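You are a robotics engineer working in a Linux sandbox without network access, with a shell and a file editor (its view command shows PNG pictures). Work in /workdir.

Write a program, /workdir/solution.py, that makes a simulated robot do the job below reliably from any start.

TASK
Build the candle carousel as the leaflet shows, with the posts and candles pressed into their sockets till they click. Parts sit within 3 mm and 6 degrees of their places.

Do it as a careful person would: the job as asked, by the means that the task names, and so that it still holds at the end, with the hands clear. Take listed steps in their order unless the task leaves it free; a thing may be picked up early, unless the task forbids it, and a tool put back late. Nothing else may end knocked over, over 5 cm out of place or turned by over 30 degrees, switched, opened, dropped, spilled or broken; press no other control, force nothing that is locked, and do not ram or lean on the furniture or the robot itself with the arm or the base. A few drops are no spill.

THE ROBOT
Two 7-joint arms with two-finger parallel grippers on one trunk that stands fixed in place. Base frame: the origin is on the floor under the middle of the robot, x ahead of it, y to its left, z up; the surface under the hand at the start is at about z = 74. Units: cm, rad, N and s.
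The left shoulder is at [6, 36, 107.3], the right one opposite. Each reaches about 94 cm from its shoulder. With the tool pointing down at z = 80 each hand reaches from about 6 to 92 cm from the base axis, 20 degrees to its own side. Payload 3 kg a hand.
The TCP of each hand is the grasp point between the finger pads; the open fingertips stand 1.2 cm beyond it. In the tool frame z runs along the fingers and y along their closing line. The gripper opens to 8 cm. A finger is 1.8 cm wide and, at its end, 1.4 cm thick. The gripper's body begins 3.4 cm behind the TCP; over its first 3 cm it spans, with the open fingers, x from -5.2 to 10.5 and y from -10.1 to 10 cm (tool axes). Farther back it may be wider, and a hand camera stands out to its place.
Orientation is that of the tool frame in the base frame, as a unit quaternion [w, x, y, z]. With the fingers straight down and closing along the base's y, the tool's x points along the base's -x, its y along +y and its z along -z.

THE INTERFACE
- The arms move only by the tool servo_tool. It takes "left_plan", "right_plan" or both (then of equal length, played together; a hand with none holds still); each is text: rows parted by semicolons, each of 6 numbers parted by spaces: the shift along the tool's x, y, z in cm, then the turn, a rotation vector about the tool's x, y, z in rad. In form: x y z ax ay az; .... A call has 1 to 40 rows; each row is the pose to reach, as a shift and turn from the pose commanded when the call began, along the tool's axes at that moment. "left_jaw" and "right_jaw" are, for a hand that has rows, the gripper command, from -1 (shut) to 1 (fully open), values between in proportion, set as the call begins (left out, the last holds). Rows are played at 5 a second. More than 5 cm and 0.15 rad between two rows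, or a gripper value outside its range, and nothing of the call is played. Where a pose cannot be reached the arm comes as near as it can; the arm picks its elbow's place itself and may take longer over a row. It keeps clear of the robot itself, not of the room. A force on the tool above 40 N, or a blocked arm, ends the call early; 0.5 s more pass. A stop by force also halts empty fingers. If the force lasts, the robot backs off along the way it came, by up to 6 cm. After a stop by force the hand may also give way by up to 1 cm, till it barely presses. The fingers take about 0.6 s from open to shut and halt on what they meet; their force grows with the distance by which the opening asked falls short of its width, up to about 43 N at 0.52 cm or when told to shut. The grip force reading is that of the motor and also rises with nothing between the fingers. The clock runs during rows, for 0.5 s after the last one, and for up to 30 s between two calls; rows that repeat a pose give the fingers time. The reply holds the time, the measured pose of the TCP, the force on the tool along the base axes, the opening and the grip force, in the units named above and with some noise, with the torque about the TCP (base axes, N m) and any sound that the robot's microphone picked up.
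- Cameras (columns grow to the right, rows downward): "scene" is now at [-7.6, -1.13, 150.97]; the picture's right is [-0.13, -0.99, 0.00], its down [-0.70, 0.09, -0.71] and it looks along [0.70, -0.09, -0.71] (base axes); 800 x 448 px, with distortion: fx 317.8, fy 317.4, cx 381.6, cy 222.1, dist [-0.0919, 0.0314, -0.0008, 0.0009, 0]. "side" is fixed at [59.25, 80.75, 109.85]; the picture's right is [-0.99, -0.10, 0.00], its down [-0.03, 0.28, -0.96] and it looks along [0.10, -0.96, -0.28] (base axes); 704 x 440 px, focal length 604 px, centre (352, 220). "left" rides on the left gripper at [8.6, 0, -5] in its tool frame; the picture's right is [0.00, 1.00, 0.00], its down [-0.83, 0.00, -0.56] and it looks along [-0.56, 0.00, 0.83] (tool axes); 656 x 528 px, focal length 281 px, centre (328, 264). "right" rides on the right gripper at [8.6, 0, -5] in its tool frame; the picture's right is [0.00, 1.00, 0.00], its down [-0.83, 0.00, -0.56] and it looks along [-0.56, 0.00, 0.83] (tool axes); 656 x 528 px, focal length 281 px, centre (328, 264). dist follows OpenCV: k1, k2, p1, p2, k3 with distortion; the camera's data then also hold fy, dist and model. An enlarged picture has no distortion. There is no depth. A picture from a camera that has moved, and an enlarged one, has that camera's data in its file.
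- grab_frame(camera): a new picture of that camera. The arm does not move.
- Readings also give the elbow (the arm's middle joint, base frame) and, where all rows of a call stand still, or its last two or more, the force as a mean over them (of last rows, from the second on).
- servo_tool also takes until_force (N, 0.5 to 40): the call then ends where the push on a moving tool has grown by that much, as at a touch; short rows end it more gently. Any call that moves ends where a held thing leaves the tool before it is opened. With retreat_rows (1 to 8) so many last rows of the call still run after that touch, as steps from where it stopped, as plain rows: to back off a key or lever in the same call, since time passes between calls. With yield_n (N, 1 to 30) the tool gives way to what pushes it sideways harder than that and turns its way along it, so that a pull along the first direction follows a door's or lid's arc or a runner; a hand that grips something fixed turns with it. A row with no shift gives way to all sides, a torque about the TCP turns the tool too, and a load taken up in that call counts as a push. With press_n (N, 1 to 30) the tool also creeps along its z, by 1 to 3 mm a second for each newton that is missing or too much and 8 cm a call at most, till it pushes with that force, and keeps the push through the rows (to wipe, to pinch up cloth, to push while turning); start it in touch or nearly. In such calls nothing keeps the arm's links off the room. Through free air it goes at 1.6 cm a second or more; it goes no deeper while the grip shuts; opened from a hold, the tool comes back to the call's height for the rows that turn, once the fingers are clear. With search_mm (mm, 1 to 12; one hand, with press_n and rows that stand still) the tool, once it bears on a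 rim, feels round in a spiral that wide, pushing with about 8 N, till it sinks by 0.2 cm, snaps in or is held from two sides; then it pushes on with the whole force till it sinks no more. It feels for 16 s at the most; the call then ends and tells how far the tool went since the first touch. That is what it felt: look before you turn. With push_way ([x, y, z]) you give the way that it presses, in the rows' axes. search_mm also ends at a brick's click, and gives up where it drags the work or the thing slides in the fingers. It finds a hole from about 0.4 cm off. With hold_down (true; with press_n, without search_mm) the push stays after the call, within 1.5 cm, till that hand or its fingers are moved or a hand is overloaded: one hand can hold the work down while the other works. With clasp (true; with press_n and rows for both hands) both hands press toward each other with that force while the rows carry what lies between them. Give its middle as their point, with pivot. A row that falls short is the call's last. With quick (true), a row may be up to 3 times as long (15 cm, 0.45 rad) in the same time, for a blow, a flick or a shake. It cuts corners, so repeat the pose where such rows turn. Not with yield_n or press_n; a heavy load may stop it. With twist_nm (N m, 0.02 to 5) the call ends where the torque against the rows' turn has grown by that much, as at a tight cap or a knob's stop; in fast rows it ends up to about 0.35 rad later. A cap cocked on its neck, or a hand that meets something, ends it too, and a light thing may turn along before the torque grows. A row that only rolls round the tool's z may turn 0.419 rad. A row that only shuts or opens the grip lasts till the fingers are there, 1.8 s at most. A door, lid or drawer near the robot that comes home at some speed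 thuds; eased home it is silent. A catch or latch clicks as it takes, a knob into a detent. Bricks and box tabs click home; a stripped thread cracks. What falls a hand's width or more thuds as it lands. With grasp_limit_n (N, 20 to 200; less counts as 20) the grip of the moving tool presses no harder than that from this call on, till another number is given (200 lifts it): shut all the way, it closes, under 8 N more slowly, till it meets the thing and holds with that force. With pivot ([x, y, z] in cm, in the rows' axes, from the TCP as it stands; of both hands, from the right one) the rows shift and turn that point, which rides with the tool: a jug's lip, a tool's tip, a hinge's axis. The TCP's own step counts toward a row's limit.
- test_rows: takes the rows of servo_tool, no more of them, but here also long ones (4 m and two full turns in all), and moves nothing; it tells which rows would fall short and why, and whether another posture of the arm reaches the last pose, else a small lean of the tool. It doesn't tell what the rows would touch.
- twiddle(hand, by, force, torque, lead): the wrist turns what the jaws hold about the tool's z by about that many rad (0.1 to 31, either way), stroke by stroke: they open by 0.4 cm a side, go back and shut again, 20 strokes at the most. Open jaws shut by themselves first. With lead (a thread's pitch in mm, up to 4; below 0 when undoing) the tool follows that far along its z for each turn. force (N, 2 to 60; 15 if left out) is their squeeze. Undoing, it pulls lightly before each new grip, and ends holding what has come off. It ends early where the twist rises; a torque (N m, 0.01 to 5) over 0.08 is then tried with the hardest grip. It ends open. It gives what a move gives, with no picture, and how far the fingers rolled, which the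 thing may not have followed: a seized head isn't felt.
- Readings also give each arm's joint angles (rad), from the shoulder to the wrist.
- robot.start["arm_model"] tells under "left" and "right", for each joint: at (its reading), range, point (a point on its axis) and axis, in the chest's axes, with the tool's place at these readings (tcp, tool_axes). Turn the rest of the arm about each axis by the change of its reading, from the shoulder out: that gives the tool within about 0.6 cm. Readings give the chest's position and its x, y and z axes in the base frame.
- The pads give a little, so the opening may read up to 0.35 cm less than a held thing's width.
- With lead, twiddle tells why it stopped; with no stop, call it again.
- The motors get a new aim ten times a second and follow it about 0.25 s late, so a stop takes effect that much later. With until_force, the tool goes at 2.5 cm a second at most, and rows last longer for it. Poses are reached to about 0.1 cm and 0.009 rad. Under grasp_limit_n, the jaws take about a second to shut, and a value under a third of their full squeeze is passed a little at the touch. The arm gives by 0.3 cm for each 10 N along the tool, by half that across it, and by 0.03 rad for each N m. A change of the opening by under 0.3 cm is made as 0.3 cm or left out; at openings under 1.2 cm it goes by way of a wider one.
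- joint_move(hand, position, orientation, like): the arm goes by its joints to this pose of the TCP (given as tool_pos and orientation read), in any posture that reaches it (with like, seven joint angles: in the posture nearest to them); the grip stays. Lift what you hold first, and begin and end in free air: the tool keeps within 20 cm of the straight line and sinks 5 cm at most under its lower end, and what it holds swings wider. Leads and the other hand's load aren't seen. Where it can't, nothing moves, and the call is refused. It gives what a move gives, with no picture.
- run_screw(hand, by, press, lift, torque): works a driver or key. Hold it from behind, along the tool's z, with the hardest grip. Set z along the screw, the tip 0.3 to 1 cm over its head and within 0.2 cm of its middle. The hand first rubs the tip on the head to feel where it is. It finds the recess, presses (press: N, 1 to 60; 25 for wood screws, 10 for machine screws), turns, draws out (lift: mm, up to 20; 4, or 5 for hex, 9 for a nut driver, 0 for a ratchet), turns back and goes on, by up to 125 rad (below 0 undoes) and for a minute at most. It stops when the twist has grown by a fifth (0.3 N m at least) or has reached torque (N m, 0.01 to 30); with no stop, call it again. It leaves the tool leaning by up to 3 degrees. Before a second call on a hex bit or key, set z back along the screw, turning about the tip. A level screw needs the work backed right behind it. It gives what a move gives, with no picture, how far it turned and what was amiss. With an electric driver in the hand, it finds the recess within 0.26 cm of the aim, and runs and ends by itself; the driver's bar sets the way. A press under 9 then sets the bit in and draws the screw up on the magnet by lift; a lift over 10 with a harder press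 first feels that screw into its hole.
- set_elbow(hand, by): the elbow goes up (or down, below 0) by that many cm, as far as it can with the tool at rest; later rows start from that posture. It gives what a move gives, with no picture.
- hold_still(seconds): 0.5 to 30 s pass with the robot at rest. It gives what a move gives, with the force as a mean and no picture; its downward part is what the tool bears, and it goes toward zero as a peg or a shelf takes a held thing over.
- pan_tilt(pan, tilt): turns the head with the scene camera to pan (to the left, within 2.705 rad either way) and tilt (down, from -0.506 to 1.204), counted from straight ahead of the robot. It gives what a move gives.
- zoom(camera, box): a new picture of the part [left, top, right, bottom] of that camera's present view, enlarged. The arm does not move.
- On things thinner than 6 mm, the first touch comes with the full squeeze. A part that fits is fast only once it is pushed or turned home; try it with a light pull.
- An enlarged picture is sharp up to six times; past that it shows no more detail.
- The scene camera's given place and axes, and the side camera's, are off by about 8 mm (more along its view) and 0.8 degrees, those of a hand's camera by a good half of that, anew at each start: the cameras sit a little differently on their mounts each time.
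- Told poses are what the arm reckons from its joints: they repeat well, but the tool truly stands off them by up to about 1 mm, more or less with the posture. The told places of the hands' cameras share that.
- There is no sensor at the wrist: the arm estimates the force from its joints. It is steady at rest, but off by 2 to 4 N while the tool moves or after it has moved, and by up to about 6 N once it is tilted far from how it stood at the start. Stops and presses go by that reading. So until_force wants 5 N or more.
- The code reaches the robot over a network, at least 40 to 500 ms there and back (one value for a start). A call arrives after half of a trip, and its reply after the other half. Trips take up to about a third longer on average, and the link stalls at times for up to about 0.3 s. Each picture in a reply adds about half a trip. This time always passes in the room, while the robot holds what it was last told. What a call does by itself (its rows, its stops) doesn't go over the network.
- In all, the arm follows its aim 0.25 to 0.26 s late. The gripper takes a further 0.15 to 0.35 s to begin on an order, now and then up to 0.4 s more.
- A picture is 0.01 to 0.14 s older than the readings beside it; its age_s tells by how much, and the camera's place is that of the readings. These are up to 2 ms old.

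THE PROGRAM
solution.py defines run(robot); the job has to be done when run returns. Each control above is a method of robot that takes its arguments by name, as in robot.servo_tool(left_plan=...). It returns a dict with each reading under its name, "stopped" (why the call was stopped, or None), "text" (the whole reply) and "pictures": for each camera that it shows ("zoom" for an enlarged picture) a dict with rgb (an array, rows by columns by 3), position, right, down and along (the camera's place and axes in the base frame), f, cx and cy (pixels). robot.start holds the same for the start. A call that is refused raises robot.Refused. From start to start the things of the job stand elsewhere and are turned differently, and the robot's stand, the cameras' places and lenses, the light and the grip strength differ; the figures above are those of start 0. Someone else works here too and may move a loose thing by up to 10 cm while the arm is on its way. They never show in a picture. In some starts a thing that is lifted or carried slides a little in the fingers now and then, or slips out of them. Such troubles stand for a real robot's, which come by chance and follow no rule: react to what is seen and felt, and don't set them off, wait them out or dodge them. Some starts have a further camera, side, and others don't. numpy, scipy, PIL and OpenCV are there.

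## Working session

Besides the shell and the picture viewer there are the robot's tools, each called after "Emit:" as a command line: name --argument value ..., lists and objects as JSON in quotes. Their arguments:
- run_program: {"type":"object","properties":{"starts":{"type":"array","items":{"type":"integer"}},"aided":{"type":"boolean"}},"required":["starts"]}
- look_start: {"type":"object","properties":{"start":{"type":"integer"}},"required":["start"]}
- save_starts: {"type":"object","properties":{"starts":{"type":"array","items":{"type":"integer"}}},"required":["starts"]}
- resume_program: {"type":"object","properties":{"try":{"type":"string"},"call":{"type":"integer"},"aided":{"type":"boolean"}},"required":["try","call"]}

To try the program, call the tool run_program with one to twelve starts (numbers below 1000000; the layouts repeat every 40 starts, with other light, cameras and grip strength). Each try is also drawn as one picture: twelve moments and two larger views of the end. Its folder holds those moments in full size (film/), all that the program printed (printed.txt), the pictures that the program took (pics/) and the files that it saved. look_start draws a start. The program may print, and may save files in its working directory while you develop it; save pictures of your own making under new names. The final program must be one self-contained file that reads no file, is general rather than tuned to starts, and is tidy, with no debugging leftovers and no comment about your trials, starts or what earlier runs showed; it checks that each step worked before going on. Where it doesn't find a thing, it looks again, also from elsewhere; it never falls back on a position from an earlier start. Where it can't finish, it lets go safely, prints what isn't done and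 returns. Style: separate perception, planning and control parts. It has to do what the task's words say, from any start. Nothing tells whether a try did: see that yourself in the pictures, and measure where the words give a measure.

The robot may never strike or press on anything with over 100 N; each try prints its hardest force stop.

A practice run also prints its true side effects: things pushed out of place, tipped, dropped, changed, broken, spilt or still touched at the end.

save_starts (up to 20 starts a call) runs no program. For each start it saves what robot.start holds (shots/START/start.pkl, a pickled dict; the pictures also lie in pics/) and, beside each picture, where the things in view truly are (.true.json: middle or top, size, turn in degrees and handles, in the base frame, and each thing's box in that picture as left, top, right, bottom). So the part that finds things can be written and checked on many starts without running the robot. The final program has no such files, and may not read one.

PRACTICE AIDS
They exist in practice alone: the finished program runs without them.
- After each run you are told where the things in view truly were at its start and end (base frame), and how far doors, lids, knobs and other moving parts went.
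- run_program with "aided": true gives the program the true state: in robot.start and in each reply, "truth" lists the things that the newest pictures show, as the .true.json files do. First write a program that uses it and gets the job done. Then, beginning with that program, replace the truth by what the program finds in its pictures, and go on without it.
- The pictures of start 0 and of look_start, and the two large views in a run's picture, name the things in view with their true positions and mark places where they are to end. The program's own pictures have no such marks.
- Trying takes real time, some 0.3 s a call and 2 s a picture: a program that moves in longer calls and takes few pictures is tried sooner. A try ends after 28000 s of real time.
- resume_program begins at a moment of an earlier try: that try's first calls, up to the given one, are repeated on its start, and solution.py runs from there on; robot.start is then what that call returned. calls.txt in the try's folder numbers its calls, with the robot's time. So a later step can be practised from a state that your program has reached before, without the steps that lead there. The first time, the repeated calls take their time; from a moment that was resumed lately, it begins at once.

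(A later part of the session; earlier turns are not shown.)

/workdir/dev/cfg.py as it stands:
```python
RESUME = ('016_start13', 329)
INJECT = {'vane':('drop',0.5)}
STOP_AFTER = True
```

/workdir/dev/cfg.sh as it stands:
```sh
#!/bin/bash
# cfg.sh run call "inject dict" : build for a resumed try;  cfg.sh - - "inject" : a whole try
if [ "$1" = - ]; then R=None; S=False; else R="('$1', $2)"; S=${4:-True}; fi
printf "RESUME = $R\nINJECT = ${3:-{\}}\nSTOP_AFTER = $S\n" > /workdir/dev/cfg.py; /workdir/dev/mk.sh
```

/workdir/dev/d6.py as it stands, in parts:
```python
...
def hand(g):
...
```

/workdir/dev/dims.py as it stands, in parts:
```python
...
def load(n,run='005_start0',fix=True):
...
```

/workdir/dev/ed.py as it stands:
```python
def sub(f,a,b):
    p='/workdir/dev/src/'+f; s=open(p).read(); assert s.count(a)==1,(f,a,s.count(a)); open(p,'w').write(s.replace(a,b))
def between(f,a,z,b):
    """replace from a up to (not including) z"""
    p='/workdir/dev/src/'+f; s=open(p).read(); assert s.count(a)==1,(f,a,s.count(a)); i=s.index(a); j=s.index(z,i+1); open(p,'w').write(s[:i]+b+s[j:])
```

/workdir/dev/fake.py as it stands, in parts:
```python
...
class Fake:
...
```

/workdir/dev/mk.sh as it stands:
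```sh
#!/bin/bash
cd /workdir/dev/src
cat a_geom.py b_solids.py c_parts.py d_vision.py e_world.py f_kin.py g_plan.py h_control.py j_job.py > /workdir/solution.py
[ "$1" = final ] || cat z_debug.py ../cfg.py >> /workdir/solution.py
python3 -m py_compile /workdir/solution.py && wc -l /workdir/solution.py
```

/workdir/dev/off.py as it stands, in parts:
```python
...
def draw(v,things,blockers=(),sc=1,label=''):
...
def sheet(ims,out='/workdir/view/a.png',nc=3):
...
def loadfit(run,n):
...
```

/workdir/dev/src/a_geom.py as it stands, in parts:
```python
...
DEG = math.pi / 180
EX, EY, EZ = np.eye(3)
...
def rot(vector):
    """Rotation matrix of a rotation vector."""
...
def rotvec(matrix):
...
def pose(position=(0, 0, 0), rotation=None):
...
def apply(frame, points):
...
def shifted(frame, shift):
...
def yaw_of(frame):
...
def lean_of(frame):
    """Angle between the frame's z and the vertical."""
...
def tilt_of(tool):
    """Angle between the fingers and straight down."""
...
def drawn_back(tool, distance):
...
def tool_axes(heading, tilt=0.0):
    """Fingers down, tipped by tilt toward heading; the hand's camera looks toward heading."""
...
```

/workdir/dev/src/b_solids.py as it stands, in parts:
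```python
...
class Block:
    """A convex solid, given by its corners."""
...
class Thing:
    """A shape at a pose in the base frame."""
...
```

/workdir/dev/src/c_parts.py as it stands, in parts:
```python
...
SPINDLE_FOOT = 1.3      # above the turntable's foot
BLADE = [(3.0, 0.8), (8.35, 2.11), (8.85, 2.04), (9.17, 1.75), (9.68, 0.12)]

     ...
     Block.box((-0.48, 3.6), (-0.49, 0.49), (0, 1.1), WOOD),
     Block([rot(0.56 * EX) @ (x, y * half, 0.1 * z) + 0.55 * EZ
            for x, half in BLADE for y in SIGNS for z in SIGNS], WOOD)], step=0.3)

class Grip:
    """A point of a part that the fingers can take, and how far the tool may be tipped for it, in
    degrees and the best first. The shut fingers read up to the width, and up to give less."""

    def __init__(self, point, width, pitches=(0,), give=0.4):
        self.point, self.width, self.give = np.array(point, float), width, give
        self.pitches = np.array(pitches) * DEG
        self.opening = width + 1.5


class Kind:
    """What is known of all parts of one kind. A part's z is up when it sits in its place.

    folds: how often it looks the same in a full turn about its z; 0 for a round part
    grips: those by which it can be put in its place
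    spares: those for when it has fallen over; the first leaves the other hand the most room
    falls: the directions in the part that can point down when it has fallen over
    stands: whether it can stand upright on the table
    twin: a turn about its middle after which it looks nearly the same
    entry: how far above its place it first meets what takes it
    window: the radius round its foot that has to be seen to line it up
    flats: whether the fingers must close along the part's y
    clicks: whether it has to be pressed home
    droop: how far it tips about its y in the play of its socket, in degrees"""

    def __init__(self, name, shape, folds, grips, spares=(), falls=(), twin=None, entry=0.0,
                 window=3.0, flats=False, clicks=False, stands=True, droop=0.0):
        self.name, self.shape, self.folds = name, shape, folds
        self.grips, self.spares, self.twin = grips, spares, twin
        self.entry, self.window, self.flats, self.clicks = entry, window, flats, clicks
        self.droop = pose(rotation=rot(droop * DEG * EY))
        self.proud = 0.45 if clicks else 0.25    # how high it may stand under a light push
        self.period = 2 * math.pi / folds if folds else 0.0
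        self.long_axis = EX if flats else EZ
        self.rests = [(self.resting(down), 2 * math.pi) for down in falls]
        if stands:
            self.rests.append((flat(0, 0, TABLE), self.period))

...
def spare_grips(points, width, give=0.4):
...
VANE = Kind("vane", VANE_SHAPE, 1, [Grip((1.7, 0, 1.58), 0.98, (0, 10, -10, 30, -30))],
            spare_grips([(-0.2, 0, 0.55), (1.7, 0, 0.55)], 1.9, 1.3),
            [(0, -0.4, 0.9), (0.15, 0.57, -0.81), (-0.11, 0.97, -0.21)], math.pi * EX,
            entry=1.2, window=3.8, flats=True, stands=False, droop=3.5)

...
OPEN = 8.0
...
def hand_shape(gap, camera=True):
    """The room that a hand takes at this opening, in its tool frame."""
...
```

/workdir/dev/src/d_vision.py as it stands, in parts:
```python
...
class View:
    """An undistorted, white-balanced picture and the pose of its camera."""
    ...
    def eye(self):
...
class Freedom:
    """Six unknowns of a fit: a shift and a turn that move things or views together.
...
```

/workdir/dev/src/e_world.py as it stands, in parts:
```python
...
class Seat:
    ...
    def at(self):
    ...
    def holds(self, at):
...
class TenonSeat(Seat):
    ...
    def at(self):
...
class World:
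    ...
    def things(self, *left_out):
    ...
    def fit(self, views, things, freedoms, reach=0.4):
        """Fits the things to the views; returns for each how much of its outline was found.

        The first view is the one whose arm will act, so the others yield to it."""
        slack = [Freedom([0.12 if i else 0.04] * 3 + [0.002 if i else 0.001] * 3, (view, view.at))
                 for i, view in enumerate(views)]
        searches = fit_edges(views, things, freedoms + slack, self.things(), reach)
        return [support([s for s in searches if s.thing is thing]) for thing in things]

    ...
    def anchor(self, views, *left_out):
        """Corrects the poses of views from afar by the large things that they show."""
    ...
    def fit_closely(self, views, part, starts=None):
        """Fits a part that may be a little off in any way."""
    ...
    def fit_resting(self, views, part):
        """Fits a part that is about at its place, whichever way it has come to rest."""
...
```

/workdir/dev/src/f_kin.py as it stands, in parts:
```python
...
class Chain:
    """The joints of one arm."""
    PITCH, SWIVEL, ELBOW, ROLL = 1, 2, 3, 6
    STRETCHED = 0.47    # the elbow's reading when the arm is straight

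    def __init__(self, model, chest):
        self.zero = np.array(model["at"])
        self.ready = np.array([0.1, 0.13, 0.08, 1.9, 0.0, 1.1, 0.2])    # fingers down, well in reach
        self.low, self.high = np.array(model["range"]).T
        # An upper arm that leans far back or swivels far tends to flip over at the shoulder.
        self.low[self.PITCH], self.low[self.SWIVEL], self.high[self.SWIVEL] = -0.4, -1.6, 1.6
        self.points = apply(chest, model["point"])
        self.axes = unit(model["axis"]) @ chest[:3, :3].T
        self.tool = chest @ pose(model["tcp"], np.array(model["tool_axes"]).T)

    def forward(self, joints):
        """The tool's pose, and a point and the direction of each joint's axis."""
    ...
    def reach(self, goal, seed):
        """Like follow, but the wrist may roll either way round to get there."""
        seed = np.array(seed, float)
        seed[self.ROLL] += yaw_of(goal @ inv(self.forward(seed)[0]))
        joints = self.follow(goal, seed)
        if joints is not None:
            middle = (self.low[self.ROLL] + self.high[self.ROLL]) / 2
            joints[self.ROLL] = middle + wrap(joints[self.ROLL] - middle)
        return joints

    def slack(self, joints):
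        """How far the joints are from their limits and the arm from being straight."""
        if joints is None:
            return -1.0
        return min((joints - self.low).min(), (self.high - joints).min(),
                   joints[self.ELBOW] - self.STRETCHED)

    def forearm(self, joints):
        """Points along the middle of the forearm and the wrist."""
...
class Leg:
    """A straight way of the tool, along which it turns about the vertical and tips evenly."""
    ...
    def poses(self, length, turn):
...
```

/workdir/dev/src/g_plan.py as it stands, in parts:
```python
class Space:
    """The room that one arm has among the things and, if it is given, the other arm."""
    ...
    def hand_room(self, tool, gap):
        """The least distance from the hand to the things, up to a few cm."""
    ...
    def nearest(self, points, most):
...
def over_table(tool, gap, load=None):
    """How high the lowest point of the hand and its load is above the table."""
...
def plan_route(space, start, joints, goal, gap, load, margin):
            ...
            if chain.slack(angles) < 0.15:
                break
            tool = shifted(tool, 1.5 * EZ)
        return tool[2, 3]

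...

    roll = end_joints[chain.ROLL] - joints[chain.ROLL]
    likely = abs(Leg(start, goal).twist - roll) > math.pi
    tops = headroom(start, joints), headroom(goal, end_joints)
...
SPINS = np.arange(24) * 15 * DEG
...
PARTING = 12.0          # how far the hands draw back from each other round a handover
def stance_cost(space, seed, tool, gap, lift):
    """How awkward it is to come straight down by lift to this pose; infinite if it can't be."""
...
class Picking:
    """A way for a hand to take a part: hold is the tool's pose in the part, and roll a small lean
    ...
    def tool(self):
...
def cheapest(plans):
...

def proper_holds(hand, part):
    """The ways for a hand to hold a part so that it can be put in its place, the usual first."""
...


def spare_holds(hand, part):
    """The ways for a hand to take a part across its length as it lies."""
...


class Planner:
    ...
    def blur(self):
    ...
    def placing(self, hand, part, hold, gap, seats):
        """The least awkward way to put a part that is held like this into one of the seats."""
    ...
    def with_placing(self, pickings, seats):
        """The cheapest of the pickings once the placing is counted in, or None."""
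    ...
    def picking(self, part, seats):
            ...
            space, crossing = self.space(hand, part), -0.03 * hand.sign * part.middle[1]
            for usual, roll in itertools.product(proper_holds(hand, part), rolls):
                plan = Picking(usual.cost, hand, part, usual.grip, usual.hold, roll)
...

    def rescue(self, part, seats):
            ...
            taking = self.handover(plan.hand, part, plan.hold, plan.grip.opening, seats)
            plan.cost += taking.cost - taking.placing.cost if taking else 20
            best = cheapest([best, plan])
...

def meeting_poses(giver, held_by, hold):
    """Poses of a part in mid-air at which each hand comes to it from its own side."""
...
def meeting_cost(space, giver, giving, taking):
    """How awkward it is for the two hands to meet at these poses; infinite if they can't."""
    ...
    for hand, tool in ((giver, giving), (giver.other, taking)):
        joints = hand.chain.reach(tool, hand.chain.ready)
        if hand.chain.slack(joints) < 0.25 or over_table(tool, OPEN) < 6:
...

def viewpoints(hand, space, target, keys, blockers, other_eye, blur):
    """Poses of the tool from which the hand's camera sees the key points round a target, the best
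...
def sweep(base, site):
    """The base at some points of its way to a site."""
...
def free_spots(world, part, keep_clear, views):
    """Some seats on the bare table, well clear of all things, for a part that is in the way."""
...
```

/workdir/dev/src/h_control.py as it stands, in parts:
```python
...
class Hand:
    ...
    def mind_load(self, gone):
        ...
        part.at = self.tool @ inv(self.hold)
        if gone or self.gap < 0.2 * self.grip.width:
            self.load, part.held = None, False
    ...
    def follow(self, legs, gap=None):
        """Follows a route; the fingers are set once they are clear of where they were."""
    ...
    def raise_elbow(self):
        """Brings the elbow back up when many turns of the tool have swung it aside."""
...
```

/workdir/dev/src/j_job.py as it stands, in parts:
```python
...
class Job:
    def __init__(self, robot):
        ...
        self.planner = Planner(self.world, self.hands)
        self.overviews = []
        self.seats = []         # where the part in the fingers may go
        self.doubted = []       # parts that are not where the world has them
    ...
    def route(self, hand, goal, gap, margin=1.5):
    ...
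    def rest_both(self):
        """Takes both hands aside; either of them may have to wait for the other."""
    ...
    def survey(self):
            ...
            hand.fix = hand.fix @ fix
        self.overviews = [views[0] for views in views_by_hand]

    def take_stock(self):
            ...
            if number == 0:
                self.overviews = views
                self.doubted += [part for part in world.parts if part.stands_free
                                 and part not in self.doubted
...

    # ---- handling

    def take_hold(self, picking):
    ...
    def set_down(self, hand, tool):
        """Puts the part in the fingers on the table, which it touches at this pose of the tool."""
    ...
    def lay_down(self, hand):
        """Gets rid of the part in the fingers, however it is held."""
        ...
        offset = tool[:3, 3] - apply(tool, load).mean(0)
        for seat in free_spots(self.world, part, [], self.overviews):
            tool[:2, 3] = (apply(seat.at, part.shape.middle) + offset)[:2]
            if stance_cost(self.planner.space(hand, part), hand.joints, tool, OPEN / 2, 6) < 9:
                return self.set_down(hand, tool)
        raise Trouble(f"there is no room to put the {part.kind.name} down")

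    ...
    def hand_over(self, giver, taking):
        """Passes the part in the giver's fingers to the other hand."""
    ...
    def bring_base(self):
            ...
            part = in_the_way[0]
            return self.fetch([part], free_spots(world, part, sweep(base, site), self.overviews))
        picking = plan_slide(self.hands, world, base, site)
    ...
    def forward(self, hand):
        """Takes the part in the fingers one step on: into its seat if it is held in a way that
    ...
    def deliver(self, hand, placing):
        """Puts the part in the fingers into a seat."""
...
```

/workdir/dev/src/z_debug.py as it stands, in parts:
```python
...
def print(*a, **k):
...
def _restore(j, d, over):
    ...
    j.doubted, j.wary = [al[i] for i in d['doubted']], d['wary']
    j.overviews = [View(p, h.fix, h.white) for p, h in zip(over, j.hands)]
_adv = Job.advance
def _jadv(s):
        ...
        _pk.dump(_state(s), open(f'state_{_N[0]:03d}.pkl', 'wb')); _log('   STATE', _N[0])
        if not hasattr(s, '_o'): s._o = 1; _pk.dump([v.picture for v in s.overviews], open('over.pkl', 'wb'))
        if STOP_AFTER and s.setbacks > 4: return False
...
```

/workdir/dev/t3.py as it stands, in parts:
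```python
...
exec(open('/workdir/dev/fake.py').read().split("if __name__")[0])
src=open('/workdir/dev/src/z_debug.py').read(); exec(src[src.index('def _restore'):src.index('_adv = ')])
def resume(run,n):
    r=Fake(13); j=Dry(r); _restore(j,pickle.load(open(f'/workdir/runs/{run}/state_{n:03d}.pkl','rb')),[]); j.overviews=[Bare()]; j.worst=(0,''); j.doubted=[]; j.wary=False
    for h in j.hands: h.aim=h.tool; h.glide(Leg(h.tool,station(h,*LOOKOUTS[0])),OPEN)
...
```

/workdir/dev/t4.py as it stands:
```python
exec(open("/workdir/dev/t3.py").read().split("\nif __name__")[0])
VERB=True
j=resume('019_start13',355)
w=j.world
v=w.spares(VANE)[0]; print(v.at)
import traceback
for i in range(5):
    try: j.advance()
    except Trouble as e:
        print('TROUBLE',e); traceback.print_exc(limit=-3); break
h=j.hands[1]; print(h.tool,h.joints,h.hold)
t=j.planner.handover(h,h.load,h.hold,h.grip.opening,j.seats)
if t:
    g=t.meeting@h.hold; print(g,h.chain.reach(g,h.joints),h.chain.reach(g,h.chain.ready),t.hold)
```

```bash
cd /workdir/dev; python3 - <<'E'
import cv2,numpy as np
a=[cv2.imread(f'/workdir/runs/019_start13/fit_{n}.jpg') for n in (353,360)]
cv2.imwrite('/workdir/view/a.png',np.hstack([a[0],a[1]])[60:470])
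E
grep -A1 "FIT fit_\|FIT search" /workdir/runs/019_start13/log.txt | grep FIT | cut -c1-130 | awk 'NR%2==0' | head -24
```

```text
   FIT fit_resting [('vane', 0.54, [79.39, -13.92, 74.95], 2.3, 156.0)] moves [array([ 0.01,  0.  , -0.01,  0.  , -0.  , -0.03])]
   FIT fit_resting [('vane', 0.48, [79.78, -13.9, 74.62], 4.5, 36.0)] moves [array([ 0.04,  0.03, -0.02, -0.  , -0.  , -0.16])]
   FIT fit_resting [('vane', 0.26, [79.33, -14.46, 75.14], -1.2, 77.9)] moves [array([ 0.19,  0.03, -0.  ,  0.  , -0.  ,  0.11])]
   FIT fit_closely [('vane', 0.65, [80.09, -14.15, 74.31], 1.8, 22.4)] moves [array([-0.18,  0.08,  0.13,  0.83,  0.18,  0.09])]
   FIT fit_closely [('vane', 0.69, [80.08, -13.96, 74.81], 3.0, 157.9)] moves [array([-0.03,  0.01,  0.03,  0.22,  0.09,  0.01])]
   FIT fit_resting [('vane', 0.63, [80.09, -13.89, 74.94], 2.0, 156.0)] moves [array([ 0.01, -0.02, -0.  ,  0.  , -0.  , -0.04])]
   FIT fit_resting [('vane', 0.48, [80.53, -13.96, 74.62], 4.5, 36.0)] moves [array([ 0.11,  0.01, -0.01, -0.  , -0.  , -0.09])]
   FIT fit_resting [('vane', 0.15, [82.86, -14.38, 75.11], 152.0, 77.9)] moves [array([ 0.01,  0.06, -0.01,  0.  , -0.  ,  0.06])]
   FIT fit_closely [('vane', 0.19, [83.72, -12.81, 74.8], -149.4, 35.6)] moves [array([-0.08, -0.08,  0.27,  5.69, -8.79,  0.01])]
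   FIT fit_closely [('vane', 0.19, [83.95, -13.11, 75.15], -163.7, 144.0)] moves [array([-0.14, -0.11,  0.28,  5.61, -8.99,  0.03]
   FIT fit_resting [('vane', 0.58, [79.36, -13.92, 74.95], 2.2, 156.0)] moves [array([ 0.  ,  0.01, -0.  ,  0.  ,  0.  , -0.06])]
   FIT fit_resting [('vane', 0.48, [79.67, -13.93, 74.64], 4.7, 36.0)] moves [array([-0.01,  0.02,  0.  ,  0.  , -0.  , -0.07])]
   FIT fit_resting [('vane', 0.26, [79.24, -14.46, 75.14], -1.2, 77.9)] moves [array([ 0.14,  0.01, -0.  ,  0.  , -0.  ,  0.  ])]
   FIT fit_closely [('vane', 0.65, [80.01, -14.12, 74.34], 1.9, 22.5)] moves [array([-0.17,  0.1 ,  0.17,  0.51,  0.  ,  0.07])]
   FIT fit_closely [('vane', 0.68, [79.99, -13.91, 74.86], 3.9, 157.7)] moves [array([-0.02,  0.02,  0.04,  0.05,  0.08,  0.01])]
   FIT fit_resting [('vane', 0.63, [80.09, -13.89, 74.94], 1.9, 156.0)] moves [array([ 0.01, -0.01, -0.  ,  0.  , -0.  , -0.01])]
   FIT fit_resting [('vane', 0.48, [80.54, -13.97, 74.62], 4.4, 36.0)] moves [array([ 0.01, -0.  , -0.01, -0.  , -0.  , -0.03])]
   FIT fit_resting [('vane', 0.05, [83.07, -13.62, 75.11], 177.4, 77.9)] moves [array([ 0.19,  0.06,  0.  , -0.  , -0.  ,  0.48])]
   FIT fit_closely [('vane', 0.21, [83.45, -14.39, 74.72], 151.7, 53.3)] moves [array([-0.14, -0.02,  0.01,  1.61, -0.42, -0.15])]
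   FIT fit_closely [('vane', 0.23, [83.26, -14.89, 74.87], 173.7, 128.4)] moves [array([-0.2 , -0.03, -0.04,  0.6 , -0.32,  0.01])
```

View /workdir/view/a.png

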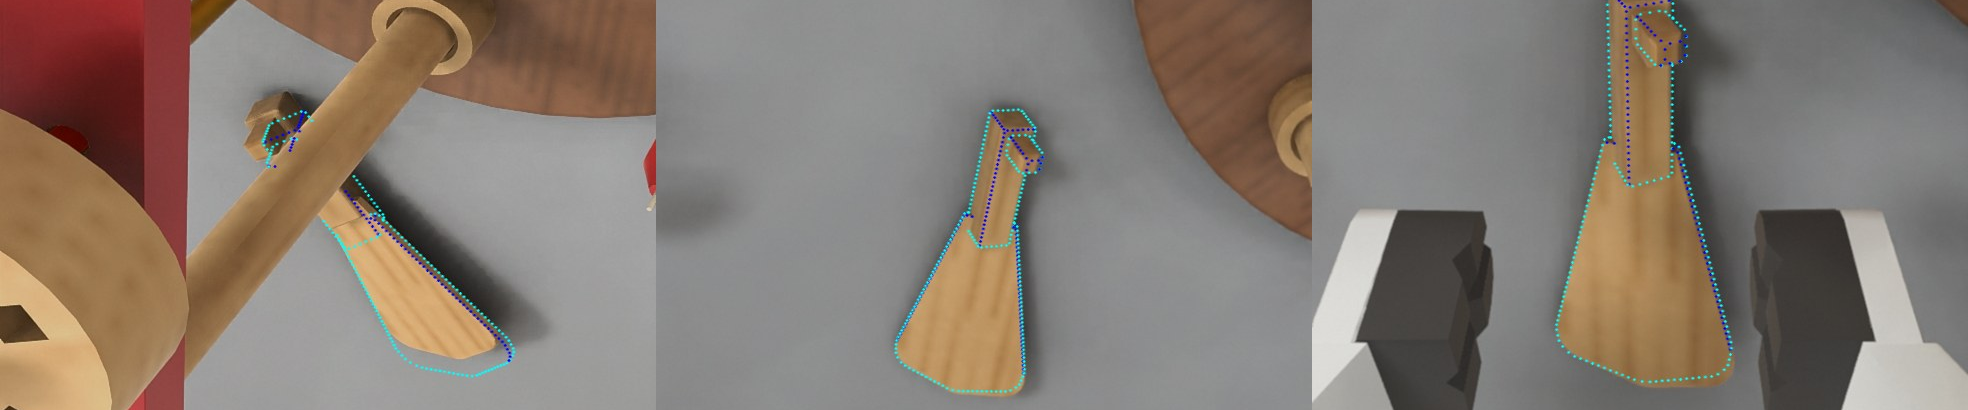

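```bash
cd /workdir/dev; python3 - <<'E'
exec(open('ed.py').read())
sub('e_world.py','''        slack = [Freedom([0.12 if i else 0.04] * 3 + [0.002 if i else 0.001] * 3, (view, view.at))
                 for i, view in enumerate(views)]
''','''        views = [copy.copy(view) for view in views]
        slack = [Freedom([0.12 if i else 0.04] * 3 + [0.002 if i else 0.001] * 3, (view, view.at))
                 for i, view in enumerate(views)]
''')
E
cat > t2.py <<'E'
exec(open('/workdir/dev/off.py').read())
run='019_start13'; st=pickle.load(open(f'/workdir/runs/{run}/state_342.pkl','rb'))
for n in (347,349,353):
    w,V,T,d=loadfit(run,n); part=T[0]
    F=[]
    for v,x,(fix,white,_) in zip(V,d['views'],st['hands']):
        f=View(x['picture'],fix,white,v.blockers); print('drift',(inv(f.at)@v.at)[:3,3],rotvec(inv(f.at)@v.at)/DEG); F.append(f)
    a=[f.at for f in F]; w.anchor(F,part); print('anchor',[((inv(p)@f.at)[:3,3],rotvec(inv(p)@f.at)/DEG) for p,f in zip(a,F)])
    s=w.fit_resting(F,part); print(n,s,part.middle,lean_of(part.at)/DEG,part.at[2,:3])
    s=w.fit_closely(F,part); print(n,s,part.middle,lean_of(part.at)/DEG,part.at[2,:3])
sheet([draw(f,[part],w.things()) for f in F])
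E
python3 t2.py
```

```text
drift [-0. -0. -0.] [ 0. -0.  0.]
drift [0. 0. 0.] [-0.  0. -0.]
anchor [(array([ 0.  ,  0.  , -0.02]), array([-0.01,  0.04, -0.01])), (array([-0.04, -0.  ,  0.01]), array([ 0.01,  0.02, -0.02]))]
347 0.8691965872369813 [65.34 -2.1  75.82] 1.9090959104164224e-06 [ 0. -0.  1.]
347 0.8689575071174677 [65.33 -2.07 75.87] 0.1789281949501513 [ 0. -0.  1.]
drift [ 0.2  -0.28 -0.09] [-0.27 -0.17 -0.04]
drift [-0.1   0.39 -0.12] [-0.23 -0.21  0.08]
anchor [(array([ 0.2 , -0.25, -0.12]), array([-0.37, -0.21, -0.04])), (array([0.02, 0.05, 0.02]), array([-0.06,  0.03,  0.04]))]
349 0.9058041337828162 [ 79.31 -13.87  75.06] 162.22533297020684 [ 0.    0.31 -0.95]
349 0.9059016733244695 [ 79.31 -13.87  75.06] 162.22448056455647 [ 0.    0.31 -0.95]
drift [ 0.19 -0.29 -0.09] [-0.23 -0.21 -0.02]
drift [ 0.03  0.22 -0.21] [-0.4  -0.31 -0.11]
anchor [(array([ 0.2 , -0.24, -0.13]), array([-0.33, -0.21, -0.09])), (array([ 0.12, -0.14, -0.22]), array([-0.24, -0.19,  0.02]))]
353 0.9037950980486553 [ 79.25 -13.87  75.13] 162.1708790020808 [ 0.    0.31 -0.95]
353 0.903812790996515 [ 79.25 -13.87  75.13] 162.17071742197302 [ 0.    0.31 -0.95]
```

```bash
cd /workdir/dev; python3 - <<'E'
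exec(open('ed.py').read())
between('c_parts.py','class Grip:','class Kind:','''class Grip:
    """A point of a part that the fingers can take, and how far the tool may be tipped for it, in
    degrees and the best first. The shut fingers read up to the width, and up to give less. They
    come down along the z of the given axes and close along their y."""

    def __init__(self, point, width, pitches=(0,), give=0.4, axes=np.eye(3)):
        self.point, self.width, self.give, self.axes = np.array(point, float), width, give, axes
        self.pitches = np.array(pitches) * DEG
        self.opening = width + 1.5
        self.empty = min(0.2 * width, width - give)    # a reading below this means a lost part


''')
sub('c_parts.py','''    falls: the directions''','''    relays: those by which the other hand can hold it while the first takes a better grip
    falls: the directions''')
sub('c_parts.py','''                 window=3.0, flats=False, clicks=False, stands=True, droop=0.0):''','''                 window=3.0, flats=False, clicks=False, stands=True, droop=0.0, relays=()):''')
sub('c_parts.py','''        self.grips, self.spares, self.twin = grips, spares, twin''','''        self.grips, self.spares, self.relays, self.twin = grips, spares, relays, twin''')
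sub('c_parts.py','''BLADE = [''','''BLADE_TWIST = rot(0.56 * EX)
BLADE = [''')
sub('c_parts.py','Block([rot(0.56 * EX) @ (x','Block([BLADE_TWIST @ (x')
sub('c_parts.py','''            spare_grips([(-0.2, 0, 0.55), (1.7, 0, 0.55)], 1.9, 1.3),
            [(0, -0.4, 0.9), (0.15, 0.57, -0.81), (-0.11, 0.97, -0.21)], math.pi * EX,
            entry=1.2, window=3.8, flats=True, stands=False, droop=3.5)''','''            spare_grips([(1.6, 0, 0.55)], 1.5, 0.9),
            [(0, -0.31, 0.95), (0.15, 0.57, -0.81), (-0.11, 0.97, -0.21)], math.pi * EX,
            entry=1.2, window=3.8, flats=True, stands=False, droop=3.5,
            relays=[Grip((8.0, 0, 0.55), 0.2, axes=BLADE_TWIST @ np.c_[EY, EZ, EX])])''')
sub('h_control.py','self.gap < 0.2 * self.grip.width','self.gap < self.grip.empty')
between('g_plan.py','def proper_holds','def spare_holds','''def holds(hand, part, grips):
    """The ways for a hand to hold a part by these grips, the usual first."""
    kind, itself = part.kind, Space(None, [Thing(part.shape, np.eye(4))])
    choices = [(grip, pitch) for grip in grips for pitch in grip.pitches]
    for rank, (grip, pitch) in enumerate(choices):
        for spin in (0, math.pi) if kind.flats else SPINS:
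            hold = pose(grip.point, grip.axes @ tool_axes(spin, pitch))
            blind = kind is VANE and grips is kind.grips and spin > 0    # the peg is not seen
            if itself.hand_room(hold, grip.opening) > 0.05:
                yield Picking(0.4 * rank + 1.5 * blind, hand, part, grip, hold)


''')
sub('g_plan.py','''            for usual, roll in itertools.product(proper_holds(hand, part), rolls):''','''            for usual, roll in itertools.product(holds(hand, part, part.kind.grips), rolls):''')
between('g_plan.py','            plan.cost += taking.cost - taking.placing.cost','def meeting_poses','''            if taking and taking.placing:
                plan.cost += taking.cost - taking.placing.cost
            else:
                plan.cost += taking.cost + 3 if taking else 20
            best = cheapest([best, plan])
        return best

    def handover(self, giver, part, held_by, gap, seats):
        """How the other hand can take over a part that the giver holds like this, or None. If it
        can't take it so as to place it, it may take it so as to hand it back."""
        direct = self.meetings(giver, part, held_by, gap, part.kind.grips)
        return (self.with_placing(direct, seats)
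                or cheapest(self.meetings(giver, part, held_by, gap, part.kind.relays)))

    def meetings(self, giver, part, held_by, gap, grips):
        """Some ways for the other hand to take the part from the giver by one of these grips."""
        body, plans = Space(None, [Thing(hand_shape(round(gap, 1)), held_by)]), []
        for plan in holds(giver.other, part, grips):
            coming = [drawn_back(plan.hold, way) for way in (0, 2, 4, 8)]
            going = [shifted(plan.hold, way * held_by[:3, 2]) for way in (2, 4, 8)]
            room = min(body.hand_room(tool, plan.grip.opening) for tool in coming + going)
            if room > 0.2:
                plan.cost += 2 * max(0, 2 - room) + self.blur()
                plans.append(plan)
        space, plans = self.space(giver, part), sorted(plans, key=lambda plan: plan.cost)[:6]
        for plan in plans:
            cost, plan.meeting = min(((meeting_cost(space, giver, at @ held_by, at @ plan.hold), at)
                                      for at in meeting_poses(giver, held_by, plan.hold)),
                                     key=lambda option: option[0] + self.blur())
            plan.cost += cost
        return plans


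''')
sub('j_job.py','''        self.overviews = []
''','''        self.overviews = {}     # each hand's latest picture of the whole table
''')
sub('j_job.py','''        self.overviews = [views[0] for views in views_by_hand]''','''        self.overviews = {hand: views[0] for hand, views in zip(self.hands, views_by_hand)}''')
sub('j_job.py','''                self.overviews = views
''','''                self.overviews.update(zip(eyes, views))
''')
sub('j_job.py','''        for seat in free_spots(self.world, part, [], self.overviews):
            tool[:2, 3] = (apply(seat.at, part.shape.middle) + offset)[:2]
            if stance_cost(self.planner.space(hand, part), hand.joints, tool, OPEN / 2, 6) < 9:
                return self.set_down(hand, tool)
''','''        space = self.planner.space(hand, part)
        for seat in self.free_spots(part):
            tool[:2, 3] = (apply(seat.at, part.shape.middle) + offset)[:2]
            if (stance_cost(space, hand.joints, tool, OPEN / 2, 6) < 9
                    and space.room(tool, hand.chain.reach(tool, hand.joints), OPEN / 2, load) > 2
                    and self.route(hand, shifted(tool, 3 * EZ), None)):
                return self.set_down(hand, tool)
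''')
sub('j_job.py','free_spots(world, part, sweep(base, site), self.overviews))','self.free_spots(part, sweep(base, site)))')
sub('j_job.py','''    # ---- handling
''','''    def free_spots(self, part, keep_clear=()):
        return free_spots(self.world, part, keep_clear, self.overviews.values())

    # ---- handling
''')
sub('z_debug.py','j.overviews = [View(p, h.fix, h.white) for p, h in zip(over, j.hands)]','j.overviews = {h: View(p, h.fix, h.white) for p, h in zip(over, j.hands)}')
sub('z_debug.py','[v.picture for v in s.overviews]','[v.picture for v in s.overviews.values()]')
E
sed -i 's/overviews=\[Bare()\]/overviews={0:Bare()}/' fake.py t3.py
sed -i 's/^for i in range(5)/for i in range(6)/; /^h=j.hands/,$d' t4.py; python3 t4.py
```

```text
[[  1.     0.03   0.02  75.48]
 [  0.03  -0.93  -0.38 -14.  ]
 [  0.     0.38  -0.93  75.05]
 [  0.     0.     0.     1.  ]]
  vane right cost 7.77 pick [ 77.09 -14.16  75.37] 2 tilt 0 roll 0 0.8s
    handover cost 2.12 giver [ 60.   -17.55 102.02] [ 0.    0.71 -0.71] taker [ 0.   -0.71 -0.71] pitch 90 1.3s
TROUBLE there is no free way for the right armTraceback (most recent call last):
  File "<string>", line 68, in hand_over
  File "j_job.py", line 308, in hand_over
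  File "j_job.py", line 61, in travel
Trouble: there is no free way for the right arm
```

```bash
cd /workdir/dev; cat >> t4.py <<'E'
h=j.hands[1]; t=j.planner.handover(h,h.load,h.hold,h.grip.opening,j.seats); g=t.meeting@h.hold
print(h.tool,h.joints,g,h.chain.reach(g,h.joints),h.chain.reach(g,h.chain.ready),h.chain.low,h.chain.high,sep='\n')
for lw in (0,1):
    q=h.joints; L=Leg(h.tool,g,lw); print(L.twist,L.tip)
    for T in L.poses(5,.4):
        q=h.chain.follow(T,q); print(q,h.chain.slack(q))
        if q is None: break
E
python3 t4.py 2>&1 | tail -42
```

```text
[[  1.     0.03   0.02  75.48]
 [  0.03  -0.93  -0.38 -14.  ]
 [  0.     0.38  -0.93  75.05]
 [  0.     0.     0.     1.  ]]
  vane right cost 7.77 pick [ 77.09 -14.16  75.37] 2 tilt 0 roll 0 0.8s
    handover cost 2.12 giver [ 60.   -17.55 102.02] [ 0.    0.71 -0.71] taker [ 0.   -0.71 -0.71] pitch 90 1.3s
TROUBLE there is no free way for the right arm
[[ -1.    -0.03   0.    77.09]
 [ -0.03   1.     0.   -14.16]
 [ -0.     0.    -1.    76.67]
 [  0.     0.     0.     1.  ]]
[ 0.22  1.03  0.11  1.27 -0.12  0.85  0.32]
[[  0.    -1.     0.    60.  ]
 [ -0.71   0.     0.71 -17.55]
 [ -0.71   0.    -0.71 102.02]
 [  0.     0.     0.     1.  ]]
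[-1.23  1.37  1.62  2.17 -0.81  0.9  -0.86]
[ 0.21  0.12 -0.07  2.15  0.98  1.02 -2.03]
[-2.86 -0.4  -1.6   0.1  -2.86 -0.58 -3.65]
[2.86 1.73 1.6  3.04 2.86 3.12 2.08]
1.5376323783710586 [ 0.03 -0.78 -0.  ]
[ 0.18  0.83  0.14  1.57 -0.18  0.64  0.16] 0.8953704028926079
[ 0.09  0.68  0.22  1.8  -0.2   0.46 -0.05] 1.034828020004162
[-0.09  0.56  0.39  1.99 -0.16  0.33 -0.34] 0.9072157325995513
[-0.39  0.5   0.68  2.12 -0.04  0.28 -0.7 ] 0.8558236493172773
[-0.74  0.5   1.03  2.2   0.1   0.33 -1.06] 0.5702122502183453
[-1.03  0.56  1.31  2.24  0.17  0.47 -1.34] 0.2934041087849564
[-1.21  0.66  1.47  2.22  0.18  0.69 -1.53] 0.12868390348768655
-4.745552928808528 [ 0.03 -0.78 -0.  ]
[ 0.29  0.92  0.02  1.43 -0.08  0.74  0.69] 0.8111596011091134
[ 0.39  0.84 -0.09  1.54 -0.06  0.71  1.07] 0.8926276513055799
[ 0.52  0.79 -0.22  1.59 -0.04  0.75  1.45] 0.6222880551362588
[ 0.62  0.77 -0.32  1.58 -0.02  0.88  1.81] 0.26290008818935684
[ 0.68  0.77 -0.4   1.52  0.03  1.06  2.14] -0.06308147986487
[ 0.71  0.8  -0.46  1.43  0.11  1.27  2.44] -0.3618016031486593
[ 0.69  0.82 -0.49  1.33  0.21  1.47  2.73] -0.6482967447928947
[ 0.66  0.82 -0.52  1.29  0.34  1.62  3.01] -0.933717401757514
[ 0.63  0.77 -0.54  1.33  0.49  1.69  3.29] -1.2144544173385285
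[ 0.63  0.67 -0.58  1.47  0.64  1.67  3.55] -1.477285794890919
[ 0.67  0.53 -0.62  1.67  0.79  1.56  3.79] -1.7153105614313158
[ 0.74  0.36 -0.68  1.91  0.93  1.37  4.01] -1.9320093789911712
[ 0.83  0.15 -0.72  2.14  1.05  1.08  4.21] -2.133168418485735
```

```bash
cd /workdir/dev; cat > t2.py <<'E'
exec(open('/workdir/dev/fake.py').read().split("if __name__")[0])
r=Fake(13)
for h,c in r.ch.items():
    T,p,a=c.forward(r.q[h]); print(h,a,c.low,c.high,sep='\n')
E
python3 t2.py; grep -h "right travel\|right watch" ../runs/016_start1[345]/log.txt | sed 's/.*q=//' | tr -d '[]' | awk '{print $3}' | sort -n | uniq -c | tr '\n' ' '; echo; grep -h "left travel\|left watch" ../runs/016_start1[345]/log.txt | sed 's/.*q=//' | tr -d '[]' | awk '{print $3}' | sort -n | uniq -c | tr '\n' ' '
```

```text
left
[[ 0.    0.   -1.  ]
 [ 0.2   0.98  0.  ]
 [-0.09  0.02 -1.  ]
 [ 0.32  0.95 -0.01]
 [-0.71  0.25  0.66]
 [ 0.33  0.94 -0.  ]
 [ 0.    0.    1.  ]]
[-2.86 -0.4  -1.6   0.1  -2.86 -0.58 -3.65]
[2.86 1.73 1.6  3.04 2.86 3.12 2.08]
right
[[ 0.    0.    1.  ]
 [-0.12  0.99  0.  ]
 [-0.31 -0.04  0.95]
 [-0.25  0.97 -0.05]
 [ 0.84  0.2  -0.5 ]
 [-0.23  0.97 -0.  ]
 [ 0.    0.   -1.  ]]
[-2.86 -0.4  -1.6   0.1  -2.86 -0.58 -3.65]
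[2.86 1.73 1.6  3.04 2.86 3.12 2.08]
```

```bash
cd /workdir/dev; python3 - <<'E'
exec(open('ed.py').read())
sub('f_kin.py','''        self.tool = chest @ pose(model["tcp"], np.array(model["tool_axes"]).T)
''','''        self.tool = chest @ pose(model["tcp"], np.array(model["tool_axes"]).T)
        self.roll_sign = np.sign(self.axes[self.ROLL] @ self.tool[:3, 2])
''')
sub('f_kin.py','''        seed[self.ROLL] += yaw_of(goal @ inv(self.forward(seed)[0]))''','''        seed[self.ROLL] += self.roll_sign * yaw_of(inv(self.forward(seed)[0]) @ goal)''')
sub('f_kin.py','''        self.ready = np.array([0.1, 0.13, 0.08, 1.9, 0.0, 1.1, 0.2])    # fingers down, well in reach
''','')
sub('f_kin.py','''    STRETCHED = 0.47    # the elbow's reading when the arm is straight
''','''    STRETCHED = 0.47    # the elbow's reading when the arm is straight
    READY = np.array([0.1, 0.13, 0.08, 1.9, 0.0, 1.1, 0.2])    # fingers down, well in reach
''')
sub('f_kin.py','''    def slack(self, joints):''','''    def can_follow(self, leg, joints):
        """Whether the joints keep clear of their limits all along a leg."""
        for tool in leg.poses(6, 0.3):
            joints = self.follow(tool, joints)
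            if self.slack(joints) < 0.2:
                return False
        return True

    def slack(self, joints):''')
sub('g_plan.py','''    roll = end_joints[chain.ROLL] - joints[chain.ROLL]
    likely = abs(Leg(start, goal).twist - roll) > math.pi''','''    roll = chain.roll_sign * (end_joints - joints)[chain.ROLL]
    likely = abs(Leg(start, goal).twist + roll) > math.pi''')
between('g_plan.py','''            cost, plan.meeting = min(((meeting_cost''','def meeting_poses','''            rated = [(meeting_cost(space, giver, at @ held_by, at @ plan.hold) + self.blur(), at)
                     for at in meeting_poses(giver, held_by, plan.hold)]
            cost, plan.meeting = next(
                ((cost, at) for cost, at in sorted(rated, key=lambda entry: entry[0])
                 if cost < math.inf and in_reach(giver, at @ held_by)
                 and in_reach(giver.other, at @ plan.hold)), (math.inf, None))
            plan.cost += cost
        return plans


def in_reach(hand, goal):
    """Whether a hand gets to a pose from where it is, if nothing stands in its way."""
    return any(hand.chain.can_follow(Leg(hand.tool, goal, long_way), hand.joints)
               for long_way in (False, True))


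''')
between('g_plan.py','''        joints = hand.chain.reach(tool, hand.chain.ready)''','def viewpoints','''        chain = hand.chain
        joints = chain.reach(tool, chain.READY)
        if chain.slack(joints) < 0.25 or over_table(tool, OPEN) < 6:
            return math.inf
        parted = chain.follow(drawn_back(tool, PARTING), joints)
        slack = min(chain.slack(joints), chain.slack(parted))
        forearms.append(chain.forearm(joints))
        if slack < 0.2 or space.hand_room(tool, OPEN) < 3 or space.nearest(forearms[-1], 10) < 9:
            return math.inf
        cost += 4 * max(0, 0.6 - slack) + 0.5 * tilt_of(tool) + 0.1 * np.ptp(joints - chain.READY)
    return cost if cdist(*forearms).min() > 2 * Space.ARM_RADIUS + 4 else math.inf


''')
E
sed -i '/^h=j.hands/,$d' t4.py; python3 t4.py; time python3 fake.py 0 1 2 3 4 5 6 7
```

```text
[[  1.     0.03   0.02  75.48]
 [  0.03  -0.93  -0.38 -14.  ]
 [  0.     0.38  -0.93  75.05]
 [  0.     0.     0.     1.  ]]
  vane right cost 7.43 pick [ 77.09 -14.16  75.37] 2 tilt 0 roll 0 0.9s
    handover cost 1.78 giver [ 58.73  12.79 102.02] [ 0.35  0.61 -0.71] taker [-0.35 -0.61 -0.71] pitch 90 1.4s
TROUBLE there is no free way for the right arm
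The carousel is built.
0 calls 294 rows 1905 minslack 0.17 swivel 0.89 worst (3.71, 'vane') site [65. -2.] 46s
The carousel is built.
1 calls 288 rows 1922 minslack 0.09 swivel 0.77 worst (3.71, 'vane') site [65. -2.] 43s
The carousel is built.
2 calls 292 rows 1861 minslack 0.15 swivel 0.96 worst (3.74, 'vane') site [65. -2.] 44s
The carousel is built.
3 calls 295 rows 1925 minslack 0.16 swivel 0.93 worst (3.75, 'vane') site [65. -6.] 45s
The carousel is built.
4 calls 287 rows 1890 minslack 0.18 swivel 0.81 worst (3.74, 'vane') site [65. -2.] 48s
The carousel is built.
5 calls 294 rows 1891 minslack 0.15 swivel 0.77 worst (3.68, 'vane') site [65. -2.] 45s
The carousel is built.
6 calls 294 rows 1891 minslack 0.15 swivel 0.79 worst (3.69, 'vane') site [65. -2.] 47s
The carousel is built.
7 calls 292 rows 1861 minslack 0.07 swivel 0.83 worst (3.7, 'vane') site [65. -2.] 45sTraceback (most recent call last):
  File "<string>", line 68, in hand_over
  File "j_job.py", line 308, in hand_over
  File "j_job.py", line 61, in travel
Trouble: there is no free way for the right arm

real	6m1.954s
user	5m57.601s
sys	0m0.169s
```

```bash
cd /workdir/dev; python3 - <<'E'
exec(open('ed.py').read())
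between('j_job.py','''        if placing and placing.seat.guides:''','    def deliver','''        if placing and placing.seat.guides:
            return self.deliver(hand, placing)
        if placing:
            return self.set_down(hand, placing.tool)
        self.rest_both()
        for each in self.hands:
            each.raise_elbow()
        taking = planner.handover(hand, part, hand.hold, gap, self.seats)
        return self.hand_over(hand, taking) if taking else self.lay_down(hand)

''')
E
python3 t4.py
```

```text
[[  1.     0.03   0.02  75.48]
 [  0.03  -0.93  -0.38 -14.  ]
 [  0.     0.38  -0.93  75.05]
 [  0.     0.     0.     1.  ]]
  vane right cost 7.43 pick [ 77.09 -14.16  75.37] 2 tilt 0 roll 0 0.9s
    handover cost 1.78 giver [ 58.73  12.79 102.02] [ 0.35  0.61 -0.71] taker [-0.35 -0.61 -0.71] pitch 90 2.6s
TROUBLE there is no free way for the right armTraceback (most recent call last):
  File "<string>", line 68, in hand_over
  File "j_job.py", line 308, in hand_over
  File "j_job.py", line 61, in travel
Trouble: there is no free way for the right arm
```

```bash
cd /workdir/dev; cp t4.py t5.py; cat >> t5.py <<'E'
h=j.hands[1]; t=j.planner.handover(h,h.load,h.hold,h.grip.opening,j.seats); g=t.meeting@h.hold
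print(h.tool,h.joints,g,h.chain.reach(g,h.joints),h.chain.reach(g,h.chain.READY),sep='\n'); sp=j.space(h)
for lw in (0,1):
    q=h.joints; L=Leg(h.tool,g,lw); print(L.twist,L.tip)
    for T in L.poses(8,.5):
        q=h.chain.follow(T,q)
        if q is None: break
        print(q,round(h.chain.slack(q),2),round(sp.room(T,q,1),1))
E
python3 t5.py 2>&1 | tail -34
```

```text
 [  0.     0.     0.     1.  ]]
  vane right cost 7.43 pick [ 77.09 -14.16  75.37] 2 tilt 0 roll 0 1.3s
    handover cost 1.78 giver [ 58.73  12.79 102.02] [ 0.35  0.61 -0.71] taker [-0.35 -0.61 -0.71] pitch 90 3.0s
TROUBLE there is no free way for the right arm
[[ -1.    -0.03   0.    77.09]
 [ -0.03   1.     0.   -14.16]
 [ -0.     0.    -1.    76.67]
 [  0.     0.     0.     1.  ]]
[ 0.22  1.03  0.11  1.27 -0.12  0.85  0.32]
[[ -0.35  -0.87   0.35  58.73]
 [ -0.61   0.5    0.61  12.79]
 [ -0.71   0.    -0.71 102.02]
 [  0.     0.     0.     1.  ]]
[ 0.16  0.45  0.65  2.01  0.28  0.02 -0.67]
[ 0.36  0.4   0.47  1.97  0.68  0.07 -0.98]
1.0140336027727597 [ 0.03 -0.78  0.  ]
[ 0.27  0.84  0.12  1.54 -0.19  0.64  0.28] 0.88 -2.4
[ 0.3   0.7   0.15  1.72 -0.24  0.47  0.23] 1.03 -2.2
[ 0.31  0.59  0.21  1.86 -0.28  0.32  0.16] 0.9 -2.4
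[ 0.27  0.52  0.31  1.95 -0.28  0.19  0.06] 0.77 -0.9
[ 0.17  0.48  0.5   2.   -0.25  0.09 -0.09] 0.66 3.3
[ 0.01  0.5   0.75  2.01 -0.21  0.02 -0.27] 0.6 4.0
-5.269151704406827 [ 0.03 -0.78  0.  ]
[ 0.35  0.92 -0.    1.41 -0.07  0.76  0.84] 0.8 -1.6
[ 0.52  0.87 -0.15  1.45 -0.04  0.79  1.37] 0.7 -1.5
[ 0.66  0.88 -0.28  1.38  0.01  0.97  1.88] 0.2 -2.4
[ 0.73  0.95 -0.36  1.19  0.09  1.24  2.33] -0.26 -2.3
[ 0.72  1.06 -0.39  0.91  0.23  1.56  2.78] -0.71 -1.3
[ 0.64  1.18 -0.37  0.62  0.4   1.81  3.27] -1.19 -0.6
[ 0.68  1.06 -0.43  0.81  0.64  1.76  3.68] -1.6 -0.9
[ 0.76  0.84 -0.44  1.18  0.81  1.53  4.02] -1.95 0.0
[ 0.89  0.64 -0.47  1.53  1.    1.21  4.32] -2.24 -1.7
[ 1.05  0.48 -0.49  1.78  1.19  0.8   4.59] -2.51 0.8
[ 1.24  0.42 -0.49  1.88  1.34  0.33  4.91] -2.84 4.0
```

```bash
cd /workdir/dev; python3 - <<'E'
exec(open('ed.py').read())
between('g_plan.py','''    ends = [(start, room(start, joints))''','    def passable','''    ends = [(end, min(room(end, angles) - 0.2, margin - 0.45))
            for end, angles in ((start, joints), (goal, end_joints))]

    def needed(tool):
        """Near its ends, and straight above them, a route may be as tight as they are."""
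        return min(margin, *(least + 0.3 * math.dist(tool[:2, 3], end[:2, 3])
                             + 1.5 * np.linalg.norm(tool[:3, :3] - end[:3, :3])
                             for end, least in ends))

''')
E
python3 t4.py
```

```text
[[  1.     0.03   0.02  75.48]
 [  0.03  -0.93  -0.38 -14.  ]
 [  0.     0.38  -0.93  75.05]
 [  0.     0.     0.     1.  ]]
  vane right cost 7.43 pick [ 77.09 -14.16  75.37] 2 tilt 0 roll 0 0.9s
    handover cost 1.78 giver [ 58.73  12.79 102.02] [ 0.35  0.61 -0.71] taker [-0.35 -0.61 -0.71] pitch 90 2.0s
    handover cost 3.89 giver [ 58.72 -12.74 105.86] [ 0.35 -0.62 -0.71] taker [-0.36  0.61 -0.71] pitch 0 4.0s
  vane right cost 2.38 pick [ 81.67 -35.39  79.04] -90 tilt 3 roll 0 place [65.86  1.69 96.58] 85 6.6s
```

```bash
cd /workdir; dev/cfg.sh 016_start13 329 "{'vane':('drop',0.5)}"
```

```text
2655 /workdir/solution.py
```

Emit:
resume_program --try "016_start13" --call 329 --aided true

```text
start 13: the program ran to its end; ended at 964 s after 172 calls; force stops 0; side effects: none; picture: runs/020_start13/film.png
truly, at the start (base frame, cm): carousel base middle [78.2, -7.9, 75.8], turned -83.0 degrees; carousel turntable middle [64.2, 17.4, 75.5], turned -71.0 degrees; wooden fir tree middle [74.5, 24.5, 77.1], turned 87.0 degrees; wooden fir tree middle [75.4, 11.9, 77.1], turned 121.0 degrees; carousel crossbar middle [61.8, -5.4, 74.6], turned -97.0 degrees; fan spindle middle [89.1, 12.4, 84.3], turned -90.0 degrees; fan vane middle [64.0, -38.1, 77.7], turned -90.0 degrees; fan vane middle [68.4, -28.8, 77.7], turned 90.0 degrees; fan vane middle [72.8, -38.1, 77.7], turned -90.0 degrees; fan vane middle [77.2, -28.8, 77.7], turned 90.0 degrees; fan vane middle [81.6, -38.1, 77.7],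 turned -90.0 degrees; fan vane middle [86.0, -28.8, 77.7], turned 90.0 degrees; carousel post middle [89.0, 24.7, 82.4], turned 90.0 degrees; carousel post middle [89.0, 19.3, 82.4], turned 90.0 degrees; small taper candle middle [70.2, 32.0, 78.3], turned 90.0 degrees; small taper candle middle [75.7, 32.0, 78.3], turned 90.0 degrees
truly, at the end (base frame, cm): carousel base middle [65.3, -2.1, 75.8], turned -35.0 degrees; carousel turntable middle [65.3, -2.1, 78.0], turned -35.0 degrees; wooden fir tree middle [63.1, -5.1, 80.3], turned -95.0 degrees; wooden fir tree middle [67.4, 0.9, 80.3], turned 58.0 degrees; carousel crossbar middle [65.4, -2.1, 90.1], turned 145.0 degrees; fan spindle middle [65.4, -2.0, 87.4], turned -97.0 degrees; fan vane middle [59.3, -4.7, 95.1], turned -157.0 degrees; fan vane middle [60.1, 2.1, 95.0], turned 143.0 degrees; fan vane middle [71.0, -6.1, 94.8], turned -37.0 degrees; fan vane middle [66.3, 4.8, 94.9], turned 83.0 degrees; fan vane middle [71.8, 0.7, 94.8], turned 23.0 degrees; fan vane middle [78.8, -9.3, 74.9], turned 44.0 degrees; carousel post middle [59.1, 2.3, 83.6], turned 70.0 degrees; carousel post middle [71.6, -6.4, 83.6], turned 86.0 degrees; small taper candle middle [65.4, 6.8, 79.5], turned 40.0 degrees; small taper candle middle [57.0, -5.2, 79.5], turned 101.0 degrees
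342 INJECT drop vane [ 79.2 -13.6  99. ] gap 0.0
342 the vane slipped out of the fingers
482 neither hand can take the vane to its place
487 neither hand can take the vane to its place
491 neither hand can take the vane to its place
495 neither hand can take the vane to its place
499 neither hand can take the vane to its place
501 Not done: 1 x vane
501 calls 501 real 156 cpu 31
```

```bash
cd /workdir; dev/cfg.sh 016_start13 329 "{'vane':('drop',0.3)}"
```

```text
2655 /workdir/solution.py
```

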